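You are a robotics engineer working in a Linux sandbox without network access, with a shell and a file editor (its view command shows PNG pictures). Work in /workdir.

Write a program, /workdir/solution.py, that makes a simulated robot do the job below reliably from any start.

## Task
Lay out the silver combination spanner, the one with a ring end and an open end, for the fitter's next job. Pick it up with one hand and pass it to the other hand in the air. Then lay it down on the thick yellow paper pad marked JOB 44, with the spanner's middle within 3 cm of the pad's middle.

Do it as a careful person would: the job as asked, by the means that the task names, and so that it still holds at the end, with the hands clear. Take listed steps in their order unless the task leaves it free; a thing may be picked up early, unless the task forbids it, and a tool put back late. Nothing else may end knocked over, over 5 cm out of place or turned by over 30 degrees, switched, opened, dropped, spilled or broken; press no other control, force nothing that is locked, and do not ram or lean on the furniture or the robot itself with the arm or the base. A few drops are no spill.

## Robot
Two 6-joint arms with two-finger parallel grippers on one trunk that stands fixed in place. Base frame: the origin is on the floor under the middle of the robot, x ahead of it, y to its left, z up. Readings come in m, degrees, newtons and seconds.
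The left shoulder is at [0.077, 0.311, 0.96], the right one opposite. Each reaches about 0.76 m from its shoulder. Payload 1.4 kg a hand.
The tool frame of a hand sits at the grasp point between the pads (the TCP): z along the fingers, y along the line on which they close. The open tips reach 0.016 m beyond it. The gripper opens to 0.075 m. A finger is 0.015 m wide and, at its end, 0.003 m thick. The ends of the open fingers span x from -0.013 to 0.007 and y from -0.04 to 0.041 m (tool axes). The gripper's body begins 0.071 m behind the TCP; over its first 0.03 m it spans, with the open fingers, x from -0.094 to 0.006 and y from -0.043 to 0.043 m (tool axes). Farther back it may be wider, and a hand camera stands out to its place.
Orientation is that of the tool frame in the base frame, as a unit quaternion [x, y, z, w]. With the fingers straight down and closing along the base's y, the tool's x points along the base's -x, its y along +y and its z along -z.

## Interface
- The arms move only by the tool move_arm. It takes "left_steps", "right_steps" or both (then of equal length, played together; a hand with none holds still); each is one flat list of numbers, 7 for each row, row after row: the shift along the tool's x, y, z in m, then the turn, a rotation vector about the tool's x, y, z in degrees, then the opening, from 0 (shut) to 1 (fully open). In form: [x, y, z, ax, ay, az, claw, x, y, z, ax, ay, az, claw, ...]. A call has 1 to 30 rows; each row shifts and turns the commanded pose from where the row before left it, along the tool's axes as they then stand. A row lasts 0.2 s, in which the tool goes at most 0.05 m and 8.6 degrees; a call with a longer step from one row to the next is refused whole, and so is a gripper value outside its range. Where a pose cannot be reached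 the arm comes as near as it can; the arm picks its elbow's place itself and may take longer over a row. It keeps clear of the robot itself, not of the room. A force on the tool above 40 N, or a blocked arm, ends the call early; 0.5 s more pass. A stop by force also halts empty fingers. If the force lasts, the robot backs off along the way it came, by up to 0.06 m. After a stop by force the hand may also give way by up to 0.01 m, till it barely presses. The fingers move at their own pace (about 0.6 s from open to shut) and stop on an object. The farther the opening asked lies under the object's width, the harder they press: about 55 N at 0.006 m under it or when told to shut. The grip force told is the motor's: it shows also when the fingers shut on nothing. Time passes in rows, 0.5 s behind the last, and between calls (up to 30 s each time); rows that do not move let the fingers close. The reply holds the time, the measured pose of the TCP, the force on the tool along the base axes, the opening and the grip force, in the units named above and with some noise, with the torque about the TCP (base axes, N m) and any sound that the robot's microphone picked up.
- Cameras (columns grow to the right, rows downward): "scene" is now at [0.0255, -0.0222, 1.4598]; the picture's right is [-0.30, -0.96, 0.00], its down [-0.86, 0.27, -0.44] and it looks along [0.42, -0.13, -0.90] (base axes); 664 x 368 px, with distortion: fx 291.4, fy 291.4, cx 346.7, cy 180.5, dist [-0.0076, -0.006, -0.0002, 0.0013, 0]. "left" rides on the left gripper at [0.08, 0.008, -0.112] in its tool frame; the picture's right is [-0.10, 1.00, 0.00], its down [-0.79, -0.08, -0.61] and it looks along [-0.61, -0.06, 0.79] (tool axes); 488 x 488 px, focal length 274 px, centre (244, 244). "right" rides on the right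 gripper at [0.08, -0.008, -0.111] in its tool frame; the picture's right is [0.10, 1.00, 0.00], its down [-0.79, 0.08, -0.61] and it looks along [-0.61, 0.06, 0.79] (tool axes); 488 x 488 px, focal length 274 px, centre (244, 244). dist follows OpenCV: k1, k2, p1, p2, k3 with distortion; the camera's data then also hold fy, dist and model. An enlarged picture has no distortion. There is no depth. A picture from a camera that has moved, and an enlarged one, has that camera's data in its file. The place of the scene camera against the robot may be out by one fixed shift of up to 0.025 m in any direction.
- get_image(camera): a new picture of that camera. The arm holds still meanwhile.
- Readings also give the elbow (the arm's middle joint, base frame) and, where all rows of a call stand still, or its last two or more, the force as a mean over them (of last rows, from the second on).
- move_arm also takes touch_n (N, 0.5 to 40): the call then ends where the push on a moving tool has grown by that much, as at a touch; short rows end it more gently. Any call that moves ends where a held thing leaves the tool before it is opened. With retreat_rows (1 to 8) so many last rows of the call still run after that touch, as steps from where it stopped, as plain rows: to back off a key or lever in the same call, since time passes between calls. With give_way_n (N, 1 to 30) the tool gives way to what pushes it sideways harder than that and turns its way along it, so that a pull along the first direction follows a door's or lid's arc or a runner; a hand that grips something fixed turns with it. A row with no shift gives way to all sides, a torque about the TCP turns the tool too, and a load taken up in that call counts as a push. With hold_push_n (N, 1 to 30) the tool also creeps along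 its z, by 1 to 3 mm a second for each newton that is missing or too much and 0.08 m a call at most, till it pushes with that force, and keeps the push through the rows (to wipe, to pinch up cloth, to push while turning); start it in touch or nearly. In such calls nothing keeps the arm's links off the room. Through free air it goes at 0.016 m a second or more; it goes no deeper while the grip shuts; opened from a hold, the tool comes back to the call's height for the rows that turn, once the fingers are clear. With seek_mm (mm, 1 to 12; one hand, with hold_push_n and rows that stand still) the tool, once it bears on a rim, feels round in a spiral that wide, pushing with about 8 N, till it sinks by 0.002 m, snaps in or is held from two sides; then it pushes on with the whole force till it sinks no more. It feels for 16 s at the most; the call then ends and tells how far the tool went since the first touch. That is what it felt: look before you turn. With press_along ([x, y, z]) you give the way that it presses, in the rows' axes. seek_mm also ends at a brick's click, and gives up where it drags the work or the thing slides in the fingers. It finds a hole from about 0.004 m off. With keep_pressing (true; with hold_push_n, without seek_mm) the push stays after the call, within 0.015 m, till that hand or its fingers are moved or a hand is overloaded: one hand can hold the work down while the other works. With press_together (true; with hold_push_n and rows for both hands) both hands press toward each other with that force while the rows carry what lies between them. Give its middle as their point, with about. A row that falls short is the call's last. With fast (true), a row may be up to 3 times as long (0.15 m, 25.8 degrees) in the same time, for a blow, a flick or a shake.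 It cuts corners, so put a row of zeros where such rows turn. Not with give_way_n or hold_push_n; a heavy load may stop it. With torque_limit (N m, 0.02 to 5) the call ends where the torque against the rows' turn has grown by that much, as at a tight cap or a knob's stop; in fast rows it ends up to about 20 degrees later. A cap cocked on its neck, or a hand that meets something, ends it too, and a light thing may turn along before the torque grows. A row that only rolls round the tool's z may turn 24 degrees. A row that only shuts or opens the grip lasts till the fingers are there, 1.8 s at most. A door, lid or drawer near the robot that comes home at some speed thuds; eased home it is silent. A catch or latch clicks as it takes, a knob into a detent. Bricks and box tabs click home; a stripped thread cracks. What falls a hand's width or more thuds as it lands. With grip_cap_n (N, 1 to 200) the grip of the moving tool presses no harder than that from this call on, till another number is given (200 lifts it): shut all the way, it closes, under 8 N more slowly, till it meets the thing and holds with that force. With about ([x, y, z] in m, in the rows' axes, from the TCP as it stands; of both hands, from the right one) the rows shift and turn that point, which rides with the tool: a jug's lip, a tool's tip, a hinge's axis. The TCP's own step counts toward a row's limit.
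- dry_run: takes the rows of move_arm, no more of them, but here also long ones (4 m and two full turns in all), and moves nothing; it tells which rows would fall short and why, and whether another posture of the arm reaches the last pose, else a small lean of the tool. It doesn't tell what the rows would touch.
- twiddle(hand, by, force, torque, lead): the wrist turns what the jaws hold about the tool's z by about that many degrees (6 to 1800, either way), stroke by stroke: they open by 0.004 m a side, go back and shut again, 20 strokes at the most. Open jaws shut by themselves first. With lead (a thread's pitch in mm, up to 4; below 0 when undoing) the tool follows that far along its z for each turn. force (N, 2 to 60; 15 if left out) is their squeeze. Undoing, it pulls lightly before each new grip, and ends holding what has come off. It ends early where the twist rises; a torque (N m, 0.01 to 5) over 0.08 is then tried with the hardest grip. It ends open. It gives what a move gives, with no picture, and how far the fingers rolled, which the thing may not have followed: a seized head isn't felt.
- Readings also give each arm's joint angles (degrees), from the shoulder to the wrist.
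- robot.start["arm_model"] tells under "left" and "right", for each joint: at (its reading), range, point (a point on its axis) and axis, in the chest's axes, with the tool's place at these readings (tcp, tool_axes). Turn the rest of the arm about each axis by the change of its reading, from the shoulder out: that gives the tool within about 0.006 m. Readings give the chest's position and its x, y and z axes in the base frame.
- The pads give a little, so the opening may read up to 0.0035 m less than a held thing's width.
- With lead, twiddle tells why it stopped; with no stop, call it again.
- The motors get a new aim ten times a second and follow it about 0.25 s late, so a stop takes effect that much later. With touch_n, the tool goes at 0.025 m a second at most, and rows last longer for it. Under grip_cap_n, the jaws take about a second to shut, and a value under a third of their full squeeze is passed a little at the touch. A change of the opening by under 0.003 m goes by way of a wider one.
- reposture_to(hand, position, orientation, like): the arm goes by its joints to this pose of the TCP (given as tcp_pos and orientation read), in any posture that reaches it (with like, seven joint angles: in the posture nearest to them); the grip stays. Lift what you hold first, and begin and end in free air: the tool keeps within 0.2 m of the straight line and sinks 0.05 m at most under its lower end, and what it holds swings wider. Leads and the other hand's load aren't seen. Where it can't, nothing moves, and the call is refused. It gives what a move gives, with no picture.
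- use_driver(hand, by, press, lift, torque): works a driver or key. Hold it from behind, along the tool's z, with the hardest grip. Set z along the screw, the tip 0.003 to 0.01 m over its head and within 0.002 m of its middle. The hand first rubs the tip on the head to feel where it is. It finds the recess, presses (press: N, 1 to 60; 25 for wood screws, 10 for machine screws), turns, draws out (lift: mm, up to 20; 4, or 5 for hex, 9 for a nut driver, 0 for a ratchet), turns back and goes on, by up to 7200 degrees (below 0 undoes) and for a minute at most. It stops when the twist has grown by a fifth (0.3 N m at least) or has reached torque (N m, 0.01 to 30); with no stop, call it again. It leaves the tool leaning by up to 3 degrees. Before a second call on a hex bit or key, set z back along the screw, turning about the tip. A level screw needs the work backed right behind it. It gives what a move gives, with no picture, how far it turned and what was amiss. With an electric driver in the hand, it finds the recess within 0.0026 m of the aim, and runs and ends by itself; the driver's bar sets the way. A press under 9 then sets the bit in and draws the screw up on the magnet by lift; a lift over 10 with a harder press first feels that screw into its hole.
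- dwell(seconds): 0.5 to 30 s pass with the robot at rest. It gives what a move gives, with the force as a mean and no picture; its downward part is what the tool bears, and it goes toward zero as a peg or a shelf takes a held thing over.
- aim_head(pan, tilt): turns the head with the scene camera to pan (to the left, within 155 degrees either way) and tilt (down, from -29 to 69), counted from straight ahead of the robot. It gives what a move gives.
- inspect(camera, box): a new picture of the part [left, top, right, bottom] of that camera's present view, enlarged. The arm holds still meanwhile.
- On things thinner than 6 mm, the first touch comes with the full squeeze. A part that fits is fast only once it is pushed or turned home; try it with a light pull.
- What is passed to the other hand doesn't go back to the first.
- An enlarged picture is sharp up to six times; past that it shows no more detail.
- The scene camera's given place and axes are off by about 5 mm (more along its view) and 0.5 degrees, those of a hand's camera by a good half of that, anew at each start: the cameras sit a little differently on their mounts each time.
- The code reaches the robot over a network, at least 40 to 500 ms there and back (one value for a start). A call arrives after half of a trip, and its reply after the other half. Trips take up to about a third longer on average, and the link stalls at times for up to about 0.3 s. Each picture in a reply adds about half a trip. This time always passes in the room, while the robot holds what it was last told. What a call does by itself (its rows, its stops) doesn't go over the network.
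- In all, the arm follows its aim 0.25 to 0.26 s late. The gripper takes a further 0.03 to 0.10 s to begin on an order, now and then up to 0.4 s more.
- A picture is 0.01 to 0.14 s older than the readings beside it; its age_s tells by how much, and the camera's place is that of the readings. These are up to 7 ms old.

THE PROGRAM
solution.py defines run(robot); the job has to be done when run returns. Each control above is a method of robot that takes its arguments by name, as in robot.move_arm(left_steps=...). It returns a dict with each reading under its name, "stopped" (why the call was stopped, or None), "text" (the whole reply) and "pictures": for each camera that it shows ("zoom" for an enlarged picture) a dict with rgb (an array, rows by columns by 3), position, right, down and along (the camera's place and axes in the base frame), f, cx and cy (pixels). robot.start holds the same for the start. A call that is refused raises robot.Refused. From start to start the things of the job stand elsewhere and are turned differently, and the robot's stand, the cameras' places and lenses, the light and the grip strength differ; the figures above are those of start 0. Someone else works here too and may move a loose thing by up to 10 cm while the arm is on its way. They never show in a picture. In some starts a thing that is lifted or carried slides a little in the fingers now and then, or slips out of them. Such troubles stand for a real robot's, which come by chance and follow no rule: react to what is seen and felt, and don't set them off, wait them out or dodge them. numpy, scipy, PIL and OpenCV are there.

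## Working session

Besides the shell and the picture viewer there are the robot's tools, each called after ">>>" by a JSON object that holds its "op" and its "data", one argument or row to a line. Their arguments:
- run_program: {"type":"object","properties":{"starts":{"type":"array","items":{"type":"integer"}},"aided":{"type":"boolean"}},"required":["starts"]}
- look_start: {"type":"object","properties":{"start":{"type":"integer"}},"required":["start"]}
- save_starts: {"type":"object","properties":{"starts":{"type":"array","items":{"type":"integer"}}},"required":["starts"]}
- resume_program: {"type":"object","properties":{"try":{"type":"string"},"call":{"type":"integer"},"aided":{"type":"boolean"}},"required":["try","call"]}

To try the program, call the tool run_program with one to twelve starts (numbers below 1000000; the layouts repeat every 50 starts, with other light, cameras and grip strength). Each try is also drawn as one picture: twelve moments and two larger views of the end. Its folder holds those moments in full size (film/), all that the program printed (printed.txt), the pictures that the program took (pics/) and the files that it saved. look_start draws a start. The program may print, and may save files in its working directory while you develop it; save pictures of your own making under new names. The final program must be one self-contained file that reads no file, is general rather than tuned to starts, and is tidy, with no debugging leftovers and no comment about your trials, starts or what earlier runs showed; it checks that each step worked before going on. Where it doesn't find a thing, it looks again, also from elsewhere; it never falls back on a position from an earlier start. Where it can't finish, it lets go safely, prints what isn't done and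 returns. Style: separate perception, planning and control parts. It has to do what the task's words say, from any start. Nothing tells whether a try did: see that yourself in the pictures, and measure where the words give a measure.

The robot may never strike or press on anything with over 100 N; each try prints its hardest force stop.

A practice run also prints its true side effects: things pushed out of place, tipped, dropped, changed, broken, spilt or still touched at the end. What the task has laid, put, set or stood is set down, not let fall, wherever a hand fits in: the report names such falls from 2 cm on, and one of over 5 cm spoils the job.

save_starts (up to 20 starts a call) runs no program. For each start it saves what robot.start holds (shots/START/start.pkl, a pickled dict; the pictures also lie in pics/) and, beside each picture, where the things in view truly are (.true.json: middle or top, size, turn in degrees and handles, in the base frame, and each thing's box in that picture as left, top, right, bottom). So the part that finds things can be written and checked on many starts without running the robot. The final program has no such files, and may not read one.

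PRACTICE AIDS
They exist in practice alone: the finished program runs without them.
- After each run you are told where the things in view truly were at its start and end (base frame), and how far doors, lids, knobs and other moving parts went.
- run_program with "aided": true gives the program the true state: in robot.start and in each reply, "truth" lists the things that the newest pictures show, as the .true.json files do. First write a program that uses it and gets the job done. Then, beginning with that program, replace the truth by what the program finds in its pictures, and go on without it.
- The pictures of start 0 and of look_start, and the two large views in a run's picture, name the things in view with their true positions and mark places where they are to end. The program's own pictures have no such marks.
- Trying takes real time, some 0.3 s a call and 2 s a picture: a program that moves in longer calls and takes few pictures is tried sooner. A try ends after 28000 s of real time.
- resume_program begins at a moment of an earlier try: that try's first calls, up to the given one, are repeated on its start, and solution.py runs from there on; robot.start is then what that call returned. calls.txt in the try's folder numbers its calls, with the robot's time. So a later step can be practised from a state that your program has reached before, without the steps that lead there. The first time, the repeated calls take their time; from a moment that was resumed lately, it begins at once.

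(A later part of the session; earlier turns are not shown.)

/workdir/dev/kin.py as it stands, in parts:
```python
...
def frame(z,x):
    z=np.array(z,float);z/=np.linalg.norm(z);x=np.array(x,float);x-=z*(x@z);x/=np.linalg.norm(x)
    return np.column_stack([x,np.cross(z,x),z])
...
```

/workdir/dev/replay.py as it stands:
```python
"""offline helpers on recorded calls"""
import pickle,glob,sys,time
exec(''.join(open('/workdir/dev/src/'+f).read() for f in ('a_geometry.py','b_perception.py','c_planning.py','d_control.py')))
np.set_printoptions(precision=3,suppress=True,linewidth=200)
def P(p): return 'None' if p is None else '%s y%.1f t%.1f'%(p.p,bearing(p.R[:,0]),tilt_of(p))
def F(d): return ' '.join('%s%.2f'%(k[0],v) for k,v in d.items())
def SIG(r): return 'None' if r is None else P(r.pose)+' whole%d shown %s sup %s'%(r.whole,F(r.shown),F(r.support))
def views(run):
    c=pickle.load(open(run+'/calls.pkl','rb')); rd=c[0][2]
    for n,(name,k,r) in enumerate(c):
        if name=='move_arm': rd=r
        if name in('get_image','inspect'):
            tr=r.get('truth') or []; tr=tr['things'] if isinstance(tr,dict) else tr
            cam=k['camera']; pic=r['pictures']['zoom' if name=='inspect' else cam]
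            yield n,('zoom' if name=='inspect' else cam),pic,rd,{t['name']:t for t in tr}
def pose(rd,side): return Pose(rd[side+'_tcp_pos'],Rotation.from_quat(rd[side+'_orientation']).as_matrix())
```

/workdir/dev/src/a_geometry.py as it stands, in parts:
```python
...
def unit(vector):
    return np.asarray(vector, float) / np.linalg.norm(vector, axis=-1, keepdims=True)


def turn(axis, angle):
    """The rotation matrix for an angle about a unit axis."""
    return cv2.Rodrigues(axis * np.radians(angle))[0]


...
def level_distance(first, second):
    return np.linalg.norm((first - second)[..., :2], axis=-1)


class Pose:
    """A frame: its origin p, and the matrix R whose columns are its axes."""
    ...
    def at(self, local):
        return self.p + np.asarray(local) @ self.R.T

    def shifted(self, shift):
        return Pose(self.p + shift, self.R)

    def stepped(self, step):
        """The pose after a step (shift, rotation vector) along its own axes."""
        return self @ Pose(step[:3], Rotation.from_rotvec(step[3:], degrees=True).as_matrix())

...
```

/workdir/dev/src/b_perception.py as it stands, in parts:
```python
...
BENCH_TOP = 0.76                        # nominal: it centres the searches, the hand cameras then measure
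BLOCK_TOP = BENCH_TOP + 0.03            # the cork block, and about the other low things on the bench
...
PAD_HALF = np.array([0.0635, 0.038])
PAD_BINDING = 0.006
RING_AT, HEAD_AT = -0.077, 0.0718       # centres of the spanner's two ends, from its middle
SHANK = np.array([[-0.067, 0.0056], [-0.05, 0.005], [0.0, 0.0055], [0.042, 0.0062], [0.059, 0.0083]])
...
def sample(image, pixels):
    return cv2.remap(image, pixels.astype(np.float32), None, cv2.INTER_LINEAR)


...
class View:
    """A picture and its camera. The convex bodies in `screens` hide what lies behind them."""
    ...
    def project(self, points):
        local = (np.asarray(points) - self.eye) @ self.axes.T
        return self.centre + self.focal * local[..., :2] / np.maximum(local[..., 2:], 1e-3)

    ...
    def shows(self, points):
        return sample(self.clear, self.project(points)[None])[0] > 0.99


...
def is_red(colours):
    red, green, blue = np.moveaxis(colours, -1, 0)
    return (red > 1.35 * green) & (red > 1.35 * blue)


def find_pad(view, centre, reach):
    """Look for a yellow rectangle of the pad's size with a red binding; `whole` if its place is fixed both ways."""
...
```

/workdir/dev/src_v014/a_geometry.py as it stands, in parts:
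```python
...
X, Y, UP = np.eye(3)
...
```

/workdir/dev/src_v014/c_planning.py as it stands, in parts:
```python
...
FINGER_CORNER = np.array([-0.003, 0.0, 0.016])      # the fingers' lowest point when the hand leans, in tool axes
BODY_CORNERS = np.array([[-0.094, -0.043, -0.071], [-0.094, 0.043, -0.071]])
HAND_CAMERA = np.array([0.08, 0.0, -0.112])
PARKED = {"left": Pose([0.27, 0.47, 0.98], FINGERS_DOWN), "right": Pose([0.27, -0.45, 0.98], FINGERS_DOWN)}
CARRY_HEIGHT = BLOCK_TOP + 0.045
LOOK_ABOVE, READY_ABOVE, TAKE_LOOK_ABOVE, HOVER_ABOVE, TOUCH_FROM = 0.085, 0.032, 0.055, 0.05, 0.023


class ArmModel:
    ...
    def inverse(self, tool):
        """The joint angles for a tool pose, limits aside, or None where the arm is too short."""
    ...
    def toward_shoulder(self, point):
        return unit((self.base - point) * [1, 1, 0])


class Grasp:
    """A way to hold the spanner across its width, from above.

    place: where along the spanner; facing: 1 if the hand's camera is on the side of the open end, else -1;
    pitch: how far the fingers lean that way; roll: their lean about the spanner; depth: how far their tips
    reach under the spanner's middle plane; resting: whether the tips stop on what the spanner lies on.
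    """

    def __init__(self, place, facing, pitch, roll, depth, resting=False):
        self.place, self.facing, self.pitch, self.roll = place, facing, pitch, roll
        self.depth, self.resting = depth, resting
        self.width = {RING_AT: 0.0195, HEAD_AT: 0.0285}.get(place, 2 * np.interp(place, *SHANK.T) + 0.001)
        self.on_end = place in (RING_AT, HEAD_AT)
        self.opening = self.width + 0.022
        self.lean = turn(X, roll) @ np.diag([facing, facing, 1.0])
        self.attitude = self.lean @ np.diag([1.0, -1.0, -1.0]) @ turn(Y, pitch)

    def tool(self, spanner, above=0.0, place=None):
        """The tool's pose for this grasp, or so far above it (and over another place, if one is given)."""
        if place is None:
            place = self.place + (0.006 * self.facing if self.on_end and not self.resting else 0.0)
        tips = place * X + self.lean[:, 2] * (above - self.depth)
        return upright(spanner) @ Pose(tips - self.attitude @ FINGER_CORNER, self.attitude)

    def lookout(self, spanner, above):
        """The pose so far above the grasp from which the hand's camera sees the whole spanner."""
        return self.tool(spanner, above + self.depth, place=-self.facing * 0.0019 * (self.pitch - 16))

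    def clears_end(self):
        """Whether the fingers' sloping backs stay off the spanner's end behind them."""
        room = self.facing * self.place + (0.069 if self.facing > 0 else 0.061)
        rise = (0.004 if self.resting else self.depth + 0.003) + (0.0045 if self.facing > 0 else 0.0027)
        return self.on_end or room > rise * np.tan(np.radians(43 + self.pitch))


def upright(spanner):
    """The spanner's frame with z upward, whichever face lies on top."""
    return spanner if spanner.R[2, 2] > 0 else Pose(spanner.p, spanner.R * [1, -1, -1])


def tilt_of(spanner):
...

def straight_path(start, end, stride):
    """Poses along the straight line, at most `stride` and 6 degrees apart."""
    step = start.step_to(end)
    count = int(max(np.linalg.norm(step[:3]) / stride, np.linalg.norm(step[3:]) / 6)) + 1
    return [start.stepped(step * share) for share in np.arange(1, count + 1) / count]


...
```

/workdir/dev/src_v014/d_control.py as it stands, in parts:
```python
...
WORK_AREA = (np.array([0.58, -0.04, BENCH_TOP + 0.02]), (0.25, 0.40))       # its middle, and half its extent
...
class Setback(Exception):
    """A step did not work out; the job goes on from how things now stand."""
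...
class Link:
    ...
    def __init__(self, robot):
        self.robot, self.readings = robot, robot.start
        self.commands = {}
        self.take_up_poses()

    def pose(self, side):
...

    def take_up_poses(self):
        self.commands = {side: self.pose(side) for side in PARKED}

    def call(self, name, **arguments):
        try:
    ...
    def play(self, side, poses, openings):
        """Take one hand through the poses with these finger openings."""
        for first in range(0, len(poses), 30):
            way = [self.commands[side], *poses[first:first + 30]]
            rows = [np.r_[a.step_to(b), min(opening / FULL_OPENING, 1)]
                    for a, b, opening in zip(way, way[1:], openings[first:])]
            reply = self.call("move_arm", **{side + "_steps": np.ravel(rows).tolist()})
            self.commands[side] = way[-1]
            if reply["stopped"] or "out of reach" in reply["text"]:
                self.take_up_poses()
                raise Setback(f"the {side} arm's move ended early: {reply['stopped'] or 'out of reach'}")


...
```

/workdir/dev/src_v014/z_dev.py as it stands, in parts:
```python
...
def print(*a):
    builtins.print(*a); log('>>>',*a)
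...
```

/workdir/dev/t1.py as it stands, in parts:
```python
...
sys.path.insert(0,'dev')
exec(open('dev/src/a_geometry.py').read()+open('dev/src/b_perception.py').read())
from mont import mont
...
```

View /workdir/dev/v.png

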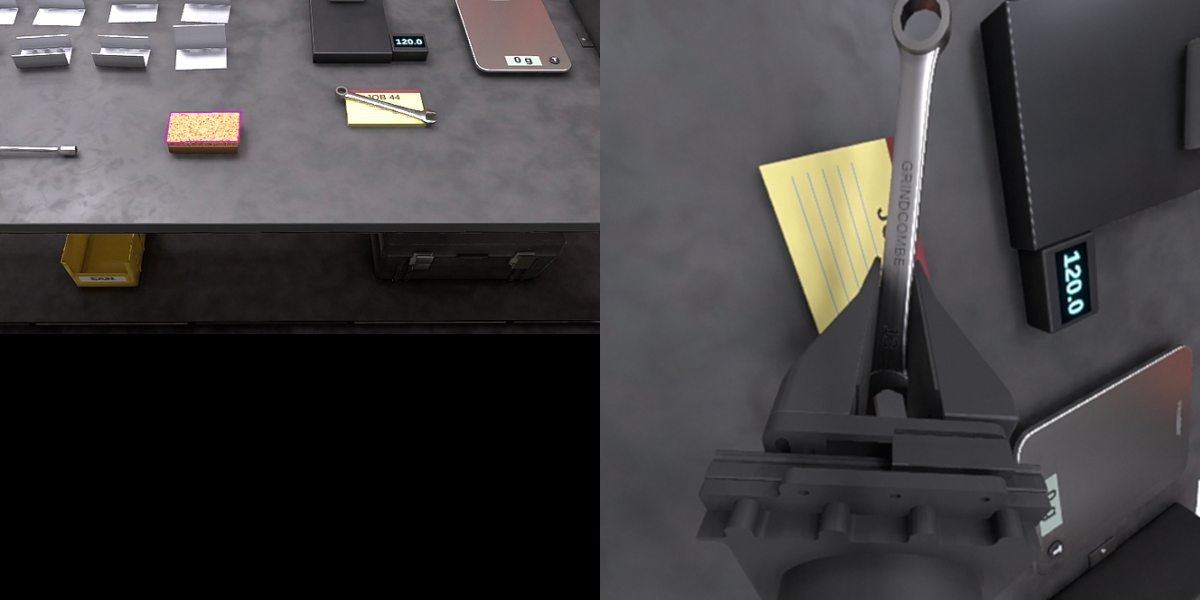

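```bash
cd /workdir && cat > dev/t15.py <<'E'
exec(open('/workdir/dev/replay.py').read())
def expose(pic,target):
    p=dict(pic); g=target/np.median(pic['rgb'].reshape(-1,3).mean(1)); p['rgb']=np.clip(pic['rgb'].astype(float)*g,0,255).astype(np.uint8); return p
def red(v,a):
    b=a.pose.at([[x, PAD_HALF[1] - PAD_BINDING / 2, 0] for x in np.linspace(-0.058, 0.058, 30)]); sh=v.shows(b)
    c=sample(v.colours, v.project(b)[None])[0][sh]
    return np.percentile(c[:,0]/c[:,1],60) if sh.sum()>7 else np.nan, np.percentile(c[:,1]/c[:,2],40) if sh.sum()>7 else np.nan
out=[]
for run in sorted(glob.glob('runs/01[2-4]_*')):
    V=list(views(run)); zs=[v for v in V if v[1]=='zoom']
    o=[]
    for pic in (zs[0][2],zs[-2][2],expose(zs[-2][2],120)):
        v=View(pic); a=find_pad(v,*WORK_AREA); o.append('%.2f %.2f z%.3f'%(*red(v,a),a.pose.p[2]) if a else 'None')
    print(run[5:],' | '.join(o),flush=True)
E
python3 dev/t15.py
```

```text
012_start10 1.90 1.11 z0.774 | 1.89 1.10 z0.774 | 1.90 1.08 z0.775
012_start11 1.96 1.06 z0.776 | 1.90 1.06 z0.776 | 1.91 1.04 z0.776
012_start12 1.74 1.19 z0.770 | 1.73 1.18 z0.769 | 1.75 1.15 z0.771
012_start13 1.71 1.20 z0.781 | 1.70 1.20 z0.779 | 1.73 1.14 z0.780
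012_start4 1.72 1.22 z0.775 | 1.71 1.23 z0.773 | 1.74 1.18 z0.775
012_start7 1.86 1.13 z0.767 | 1.86 1.12 z0.767 | 1.87 1.10 z0.772
012_start8 1.88 1.15 z0.783 | 1.84 1.15 z0.782 | 1.86 1.12 z0.784
012_start9 1.79 1.14 z0.779 | 1.78 1.13 z0.778 | 1.79 1.11 z0.780
013_start14 1.71 1.17 z0.779 | 1.68 1.13 z0.778 | 1.68 1.12 z0.777
013_start15 1.94 1.12 z0.774 | 1.88 1.14 z0.774 | 1.90 1.11 z0.776
013_start16 1.87 1.10 z0.779 | 1.84 1.10 z0.779 | 1.87 1.08 z0.780
013_start17 1.69 1.22 z0.787 | 1.67 1.22 z0.786 | 1.68 1.18 z0.788
013_start18 1.97 1.14 z0.770 | 1.94 1.13 z0.771 | 1.94 1.11 z0.771
013_start19 1.61 1.21 z0.783 | 1.65 1.19 z0.781 | 1.68 1.16 z0.782
013_start20 1.85 1.16 z0.771 | 1.83 1.15 z0.771 | 1.84 1.12 z0.772
013_start21 1.98 1.10 z0.771 | 1.95 1.10 z0.771 | 1.96 1.07 z0.772
014_start22 1.90 1.16 z0.775 | 1.84 1.16 z0.775 | 1.86 1.13 z0.776
014_start23 1.89 1.13 z0.778 | 1.90 1.10 z0.775 | 1.91 1.08 z0.776
014_start24 1.92 1.15 z0.780 | 1.89 1.14 z0.779 | 1.90 1.11 z0.779
014_start25 1.79 1.16 z0.772 | 1.78 1.16 z0.772 | 1.80 1.13 z0.774
014_start26 1.86 1.18 z0.774 | 1.86 1.18 z0.774 | 1.87 1.14 z0.774
014_start27 1.78 1.20 z0.776 | 1.77 1.21 z0.776 | 1.79 1.15 z0.777
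014_start28 1.85 1.14 z0.769 | 1.83 1.13 z0.769 | 1.84 1.11 z0.770
014_start29 1.89 1.15 z0.772 | 1.90 1.15 z0.772 | 1.92 1.12 z0.772
```

```bash
cd /workdir && python3 - <<'E'
p='dev/src/b_perception.py'; s=open(p).read()
s=s.replace("return (red > 1.35 * green) & (red > 1.35 * blue)","return (red > 1.45 * green) & (green < 1.35 * blue)")
open(p,'w').write(s)

p='dev/src/c_planning.py'; s=open(p).read()
head=s[:s.index("class Grasp:")]
tail=s[s.index("def straight_path("):]
head=head.replace("CARRY_HEIGHT = BLOCK_TOP + 0.045\nLOOK_ABOVE, READY_ABOVE, TAKE_LOOK_ABOVE, HOVER_ABOVE, TOUCH_FROM = 0.085, 0.032, 0.055, 0.05, 0.023\n",
"CARRY_HEIGHT = BLOCK_TOP + 0.05\nSEARCH_ABOVE, LOOK_ABOVE, TAKE_LOOK_ABOVE = 0.14, 0.085, 0.055\nREADY_ABOVE, HOVER_ABOVE, TOUCH_FROM = 0.032, 0.05, 0.023\n")
mid='''class Grasp:
    """A way to hold the spanner across its width, from above.

    place: where along the spanner; facing: 1 if the hand's camera is on the side of the open end, else -1;
    pitch: how far the fingers lean that way; roll: their lean about the spanner; skew: their turn about the
    vertical; depth: how far their tips reach under the spanner's middle plane; resting: whether the tips stop
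    on what the spanner lies on.
    """

    def __init__(self, place, facing, pitch, roll=0.0, skew=0.0, depth=0.012, resting=False):
        self.place, self.facing, self.pitch, self.roll, self.skew = place, facing, pitch, roll, skew
        self.depth, self.resting = depth, resting
        self.on_end = place in (RING_AT, HEAD_AT)
        self.leaves_room = place == RING_AT and facing > 0 and pitch >= 20      # for the other hand to take over

    @functools.cached_property
    def width(self):
        return {RING_AT: 0.0195, HEAD_AT: 0.0285}.get(self.place, 2 * np.interp(self.place, *SHANK.T) + 0.001)

    @property
    def opening(self):
        return self.width + 0.022

    @functools.cached_property
    def lean(self):
        return turn(UP, self.skew) @ turn(X, self.roll) @ np.diag([self.facing, self.facing, 1.0])

    @functools.cached_property
    def attitude(self):
        return self.lean @ np.diag([1.0, -1.0, -1.0]) @ turn(Y, self.pitch)

    def tool(self, spanner, above=0.0):
        """The tool's pose for this grasp, or so far above it."""
        ahead = 0.006 if self.on_end and not self.resting else 0.0
        tips = self.place * X + self.lean @ [ahead, 0, above - self.depth]
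        return upright(spanner) @ Pose(tips - self.attitude @ FINGER_CORNER, self.attitude)

    def clears_end(self):
        """Whether the fingers' sloping backs stay off the spanner's end behind them."""
        room = self.facing * self.place + (0.069 if self.facing > 0 else 0.061)
        rise = (0.004 if self.resting else self.depth + 0.003) + (0.0045 if self.facing > 0 else 0.0027)
        return self.on_end or room > rise * np.tan(np.radians(43 + self.pitch))

    def bite(self, on_cork):
        """How much of the spanner's side the higher fingertip covers while the lower one rests on the surface."""
        top = {RING_AT: 0.009, HEAD_AT: 0.0054}.get(self.place, 0.0038 if on_cork else 0.0054 - 0.012 * self.place)
        return top - self.width * np.sin(np.radians(np.hypot(self.roll, 4)))

    def settled(self, held):
        """The spanner's pose in the tool frame, once the fingers have centred it and turned it square to them."""
        along = held.R[:, 0] if self.on_end else unit(held.R[:, 0] * [1, 0, 1])
        face = unit(np.cross(along, Y))
        face *= np.sign(face @ held.R[:, 2])
        return Pose(held.at(self.place * X) * [1, 0, 1] - self.place * along,
                    np.column_stack([along, np.cross(face, along), face]))


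def upright(spanner):
    """The spanner's frame with z upward, whichever face lies on top."""
    return spanner if spanner.R[2, 2] > 0 else Pose(spanner.p, spanner.R * [1, -1, -1])


def tilt_of(spanner):
    return np.degrees(np.arcsin(spanner.R[2, 0]))


def steadied(spanner, least_tilt):
    """The pose without roll, and without a tilt that is small enough to be the camera's own."""
    along = spanner.R[:, 0] if abs(tilt_of(spanner)) > least_tilt else unit(spanner.R[:, 0] * [1, 1, 0])
    across = unit(np.cross(UP, along)) * np.sign(spanner.R[2, 2])
    return Pose(spanner.p, np.column_stack([along, across, np.cross(along, across)]))


def crowding(tool, opening, points):
    """A cost that grows as the gripper's outside comes close to the points, or reaches past them."""
    x, y, z = tool.inverse().at(points).T
    back = FINGER_CORNER[2] - z
    gaps = np.max([-back, x - 0.007, 0.73 * (-0.003 - x - 0.93 * np.minimum(back, 0.1)),
                   np.abs(y) - opening / 2 - 0.003 - 0.25 * back], axis=0)
    return (max(0.012 - gaps.min(initial=np.inf), 0) / 0.004) ** 2


def lowness(tool, level):
    """A cost that grows as the gripper's body comes down toward this level."""
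    return (max(level + 0.02 - tool.at(BODY_CORNERS)[:, 2].min(), 0) / 0.012) ** 2


def distance_from(spanner, points):
    """The least level distance between the spanner's axis and the points."""
    along, across = ((points - spanner.p)[:, :2] @ upright(spanner).R[:2, :2]).T
    return np.hypot(np.maximum(np.abs(along) - 0.08, 0), across).min(initial=np.inf)


def cheapest(options, further_cost=lambda choice: 0.0):
    """The cheapest choice among (cost, choice) pairs, or None. Further costs are reckoned only where they matter."""
    least, best = np.inf, None
    for cost, choice in sorted(options, key=lambda option: option[0]):
        if cost >= least:
            break
        cost += further_cost(choice)
        if cost < least:
            least, best = cost, choice
    return best


def plan_pick(model, spanner, cork, to_pass, failed):
    """Choose a grasp on the lying spanner: by the ring if it is to be passed on, else near its middle."""
    def options():
        for place in (RING_AT, HEAD_AT, *np.arange(-4, 5) * 0.01):
            point = spanner.at(place * X)
            raised = point[2] > BENCH_TOP + 0.019
            on_cork = raised and level_distance(cork, point).min(initial=np.inf) < 0.012
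            base = 1.5 * sum(abs(place - grasp.place) < 0.015 for grasp in failed) + 25 * abs(place)
            for facing, pitch, roll, skew in itertools.product((1, -1), (26, 20, 14, 7, 0), np.arange(-10, 11) * 2.5,
                                                               (0, -8, 8, -16, 16)):
                grasp = Grasp(place, facing, pitch, roll, skew, resting=on_cork or not raised)
                if not grasp.clears_end():
                    continue
                cost = base + (26 - pitch) / 15 + (roll / 15) ** 2 + (skew / (12 if grasp.on_end else 8)) ** 2
                cost += (0.004 / max(grasp.bite(on_cork), 0.0005)) ** 2 if grasp.resting else 0.0
                yield cost + (6 if to_pass and not grasp.leaves_room else 0), (grasp, on_cork)

    def further_cost(choice):
        grasp, on_cork = choice
        cost = model.strain(grasp.tool(spanner), grasp.tool(spanner, READY_ABOVE))
        if np.isinf(cost):
            return cost
        touching = grasp.tool(spanner, 0.008 if grasp.resting else 0.0)
        beside = cork[:0] if on_cork else cork
        return cost + lowness(touching, BLOCK_TOP) + crowding(touching, grasp.opening, beside)

    best = cheapest(options(), further_cost)
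    return best and best[0]


def plan_look(model, spanner, grasp, above):
    """A reachable pose, as like the grasp's as may be, from which the hand's camera sees the whole spanner."""
    def options():
        pitch = max(grasp.pitch, 14)
        for roll, skew in itertools.product(np.arange(-14, 15) * 2.5, (0, -8, 8)):
            over = Grasp(-grasp.facing * 0.0019 * (pitch - 16), grasp.facing, pitch, roll, grasp.skew + skew, depth=0)
            pose = over.tool(spanner, above)
            for inward in (0, 0.02, 0.04, 0.06):
                yield (((roll - grasp.roll) / 10) ** 2 + abs(skew) / 8 + inward / 0.015,
                       pose.shifted(inward * model.toward_shoulder(pose.p)))

    return cheapest(options(), model.strain)


def plan_take(spanner, giver):
    """The taking hand's grasp: as near the middle as leaves room between the two hands' cameras."""
    def options():
        for place, pitch in itertools.product(np.arange(0, 7) * 0.005, (22, 26, 30)):
            grasp = Grasp(place, -1, pitch, depth=0.01)
            gap = (grasp.tool(spanner).at(HAND_CAMERA) - giver.at(HAND_CAMERA)) @ spanner.R[:, 0]
            if grasp.clears_end() and gap > 0.028:
                yield 30 * place + abs(pitch - 26) / 8 + (max(0.044 - gap, 0) / 0.005) ** 2, grasp

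    return cheapest(options())


def plan_offer(giver_model, taker_model, held, depths, things):
    """The giving hand's pose for the pass: the spanner level over bare bench, at one of the `depths` ahead of the
    robot, with its open end toward the taker. `held` is its pose in the giver's tool frame."""
    def options():
        for x, y, yaw, roll in itertools.product(depths, np.arange(-7, 4) * 0.02, (-90, -100, -80), (0, -4, 4, -8, 8)):
            spanner = Pose([x, y, CARRY_HEIGHT], turn(UP, yaw) @ turn(X, roll))
            nearness = max(0.05 - distance_from(spanner, things), 0) / 0.04
            yield nearness + (roll / 6) ** 2 + abs(yaw + 90) / 40 + abs(y) * 3, spanner

    def strain(spanner):
        takes = [take.tool(spanner.stepped([0, 0, 0, 0, 0, astray])) for astray in (-4, 4)]
        return (giver_model.strain(spanner @ held.inverse())
                + taker_model.strain(*takes, take.tool(spanner, TAKE_LOOK_ABOVE)))

    take = plan_take(Pose(np.zeros(3), np.eye(3)), held.inverse())
    best = take and cheapest(options(), strain)
    return best and best @ held.inverse()


def landing(spanner):
    """Where the spanner's middle comes to rest when it is let go: if rolled, it slides off the lower finger."""
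    across = unit(np.cross(UP, spanner.R[:, 0]))
    return spanner.p - 0.022 * across * (upright(spanner).R[:, 2] @ across)


def plan_lay(model, held, target, obstacles, yaws, wrist_roll):
    """The tool's pose from which the spanner lands on `target` at one of the yaws, the fingertips at that height.

    Far out, the hand gains reach by rolling the spanner, tilting its free end down and stopping a little short.
    The wrist is to roll little from where it now stands.
    """
    def tool_for(way):
        roll, tilt, short, yaw = way
        middle = target + short * model.toward_shoulder(target)
        spanner = Pose(middle, turn(UP, yaw) @ turn(X, roll) @ turn(Y, tilt * np.sign(held.R[0, 0])))
        tool = spanner.shifted(middle - landing(spanner)) @ held.inverse()
        return tool.shifted(UP * (target[2] - tool.at(FINGER_CORNER + np.outer([1, -1], 0.008 * Y))[:, 2].min()))

    def further_cost(way):
        tool = tool_for(way)
        cost = model.strain(tool, tool.shifted(TOUCH_FROM * UP))
        if np.isinf(cost):
            return cost
        cost += abs(model.inverse(tool)[5] - wrist_roll) / 50 + 4 * lowness(tool, target[2] + 0.004)
        return cost + crowding(tool, 0.03, obstacles) + max(0.022 - distance_from(tool @ held, obstacles), 0) * 500

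    ways = itertools.product(np.arange(-12, 13) * 4, (0, 5, 10), (0, 0.006, 0.012, 0.018), yaws)
    best = cheapest((((way[0] / 12) ** 2 + (way[1] / 5) ** 2 + (way[2] / 0.007) ** 2, way) for way in ways),
                    further_cost)
    return best and tool_for(best)


def plan_rise(model, tool, height):
    """The pose so much higher, drawn in toward the shoulder as far as the arm's reach demands."""
    return cheapest(((inward / 0.02, tool.shifted(height * UP + inward * model.toward_shoulder(tool.p)))
                     for inward in np.arange(0, 17) * 0.005), model.strain)


'''
open(p,'w').write(head+mid+tail)
E
```

```text
(no output)
```

```bash
cd /workdir && python3 - <<'E'
p='dev/src/c_planning.py'; s=open(p).read()
s=s.replace('''    def bite(self, on_cork):''','''    def bite(self):''')
s=s.replace('''{RING_AT: 0.009, HEAD_AT: 0.0054}.get(self.place, 0.0038 if on_cork else 0.0054 - 0.012 * self.place)''','''{RING_AT: 0.009, HEAD_AT: 0.0054}.get(self.place, 0.0045)''')
s=s.replace("grasp.bite(on_cork)","grasp.bite()")
open(p,'w').write(s)

p='dev/src/d_control.py'; s=open(p).read()
s=s.replace('''            if reply["stopped"] or "out of reach" in reply["text"]:
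                self.take_up_poses()
                raise Setback(f"the {side} arm's move ended early: {reply['stopped'] or 'out of reach'}")
''','''            if reply["stopped"] or "out of reach" in reply["text"]:
                self.commands[side] = self.pose(side)
                raise Setback(f"the {side} arm's move ended early: {reply['stopped'] or 'out of reach'}")
''')
s=s.replace('''        self.commands = {}
        self.take_up_poses()
''','''        self.commands = {side: self.pose(side) for side in PARKED}
''')
s=s.replace('''    def take_up_poses(self):
        self.commands = {side: self.pose(side) for side in PARKED}

''','')
open('/tmp/d_tmp.py','w').write(s)
E
grep -n "stopped" -r runs/0*/calls.txt | head -5; grep -n -i "commanded pose" -r runs/*/printed.txt | cut -c1-260 | head
```

```text
runs/008_start1/printed.txt:46:swing 23.0 left p [0.5652 0.1748 0.8475] q [ 3.1 64.  42.7 73.4 70.1 93. ] F [-7.7, -1.0, 0.1] w 0.0002 42.0 stopped in row 1 (left hand): the held thing left the tool; the commanded pose is now the measured one ['stopped in row 
runs/008_start3/printed.txt:46:swing 23.8 left p [0.6129 0.1758 0.8405] q [ 2.8 65.7 42.  60.6 70.5 92.8] F [-3.7, 0.6, -0.2] w 0.0002 39.5 stopped in row 1 (left hand): the held thing left the tool; the commanded pose is now the measured one ['stopped in row 
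runs/008_start4/printed.txt:48:swing 31.9 right p [ 0.2723 -0.4511  0.9772] q [-30.4   5.6  99.3  75.1  90.2 -30.1] F [-0.7, 1.0, -0.4] w 0.0448 0.1 stopped in row 1 (left hand): the held thing left the tool; the commanded pose is now the measured one ['stoppe
runs/008_start6/printed.txt:83:line 64.8 right p [ 0.5695 -0.1273  0.842 ] q [  6.3  60.6  54.1  59.8  62.1 101.8] F [-1.1, 0.6, 0.1] w 0.0251 0.0 stopped in row 5 (right hand): the held thing left the tool; the commanded pose is now the measured one ['stopped
runs/014_start26/printed.txt:1:Setback: the left arm's move ended early: stopped in row 14 (left hand): the held thing left the tool; the commanded pose is now the measured one.
runs/014_start26/printed.txt:2:Setback: the left arm's move ended early: stopped in row 8 (left hand): the held thing left the tool; the commanded pose is now the measured one.
runs/014_start29/printed.txt:1:Setback: the left arm's move ended early: stopped in row 9 (left hand): the held thing left the tool; the commanded pose is now the measured one.
```

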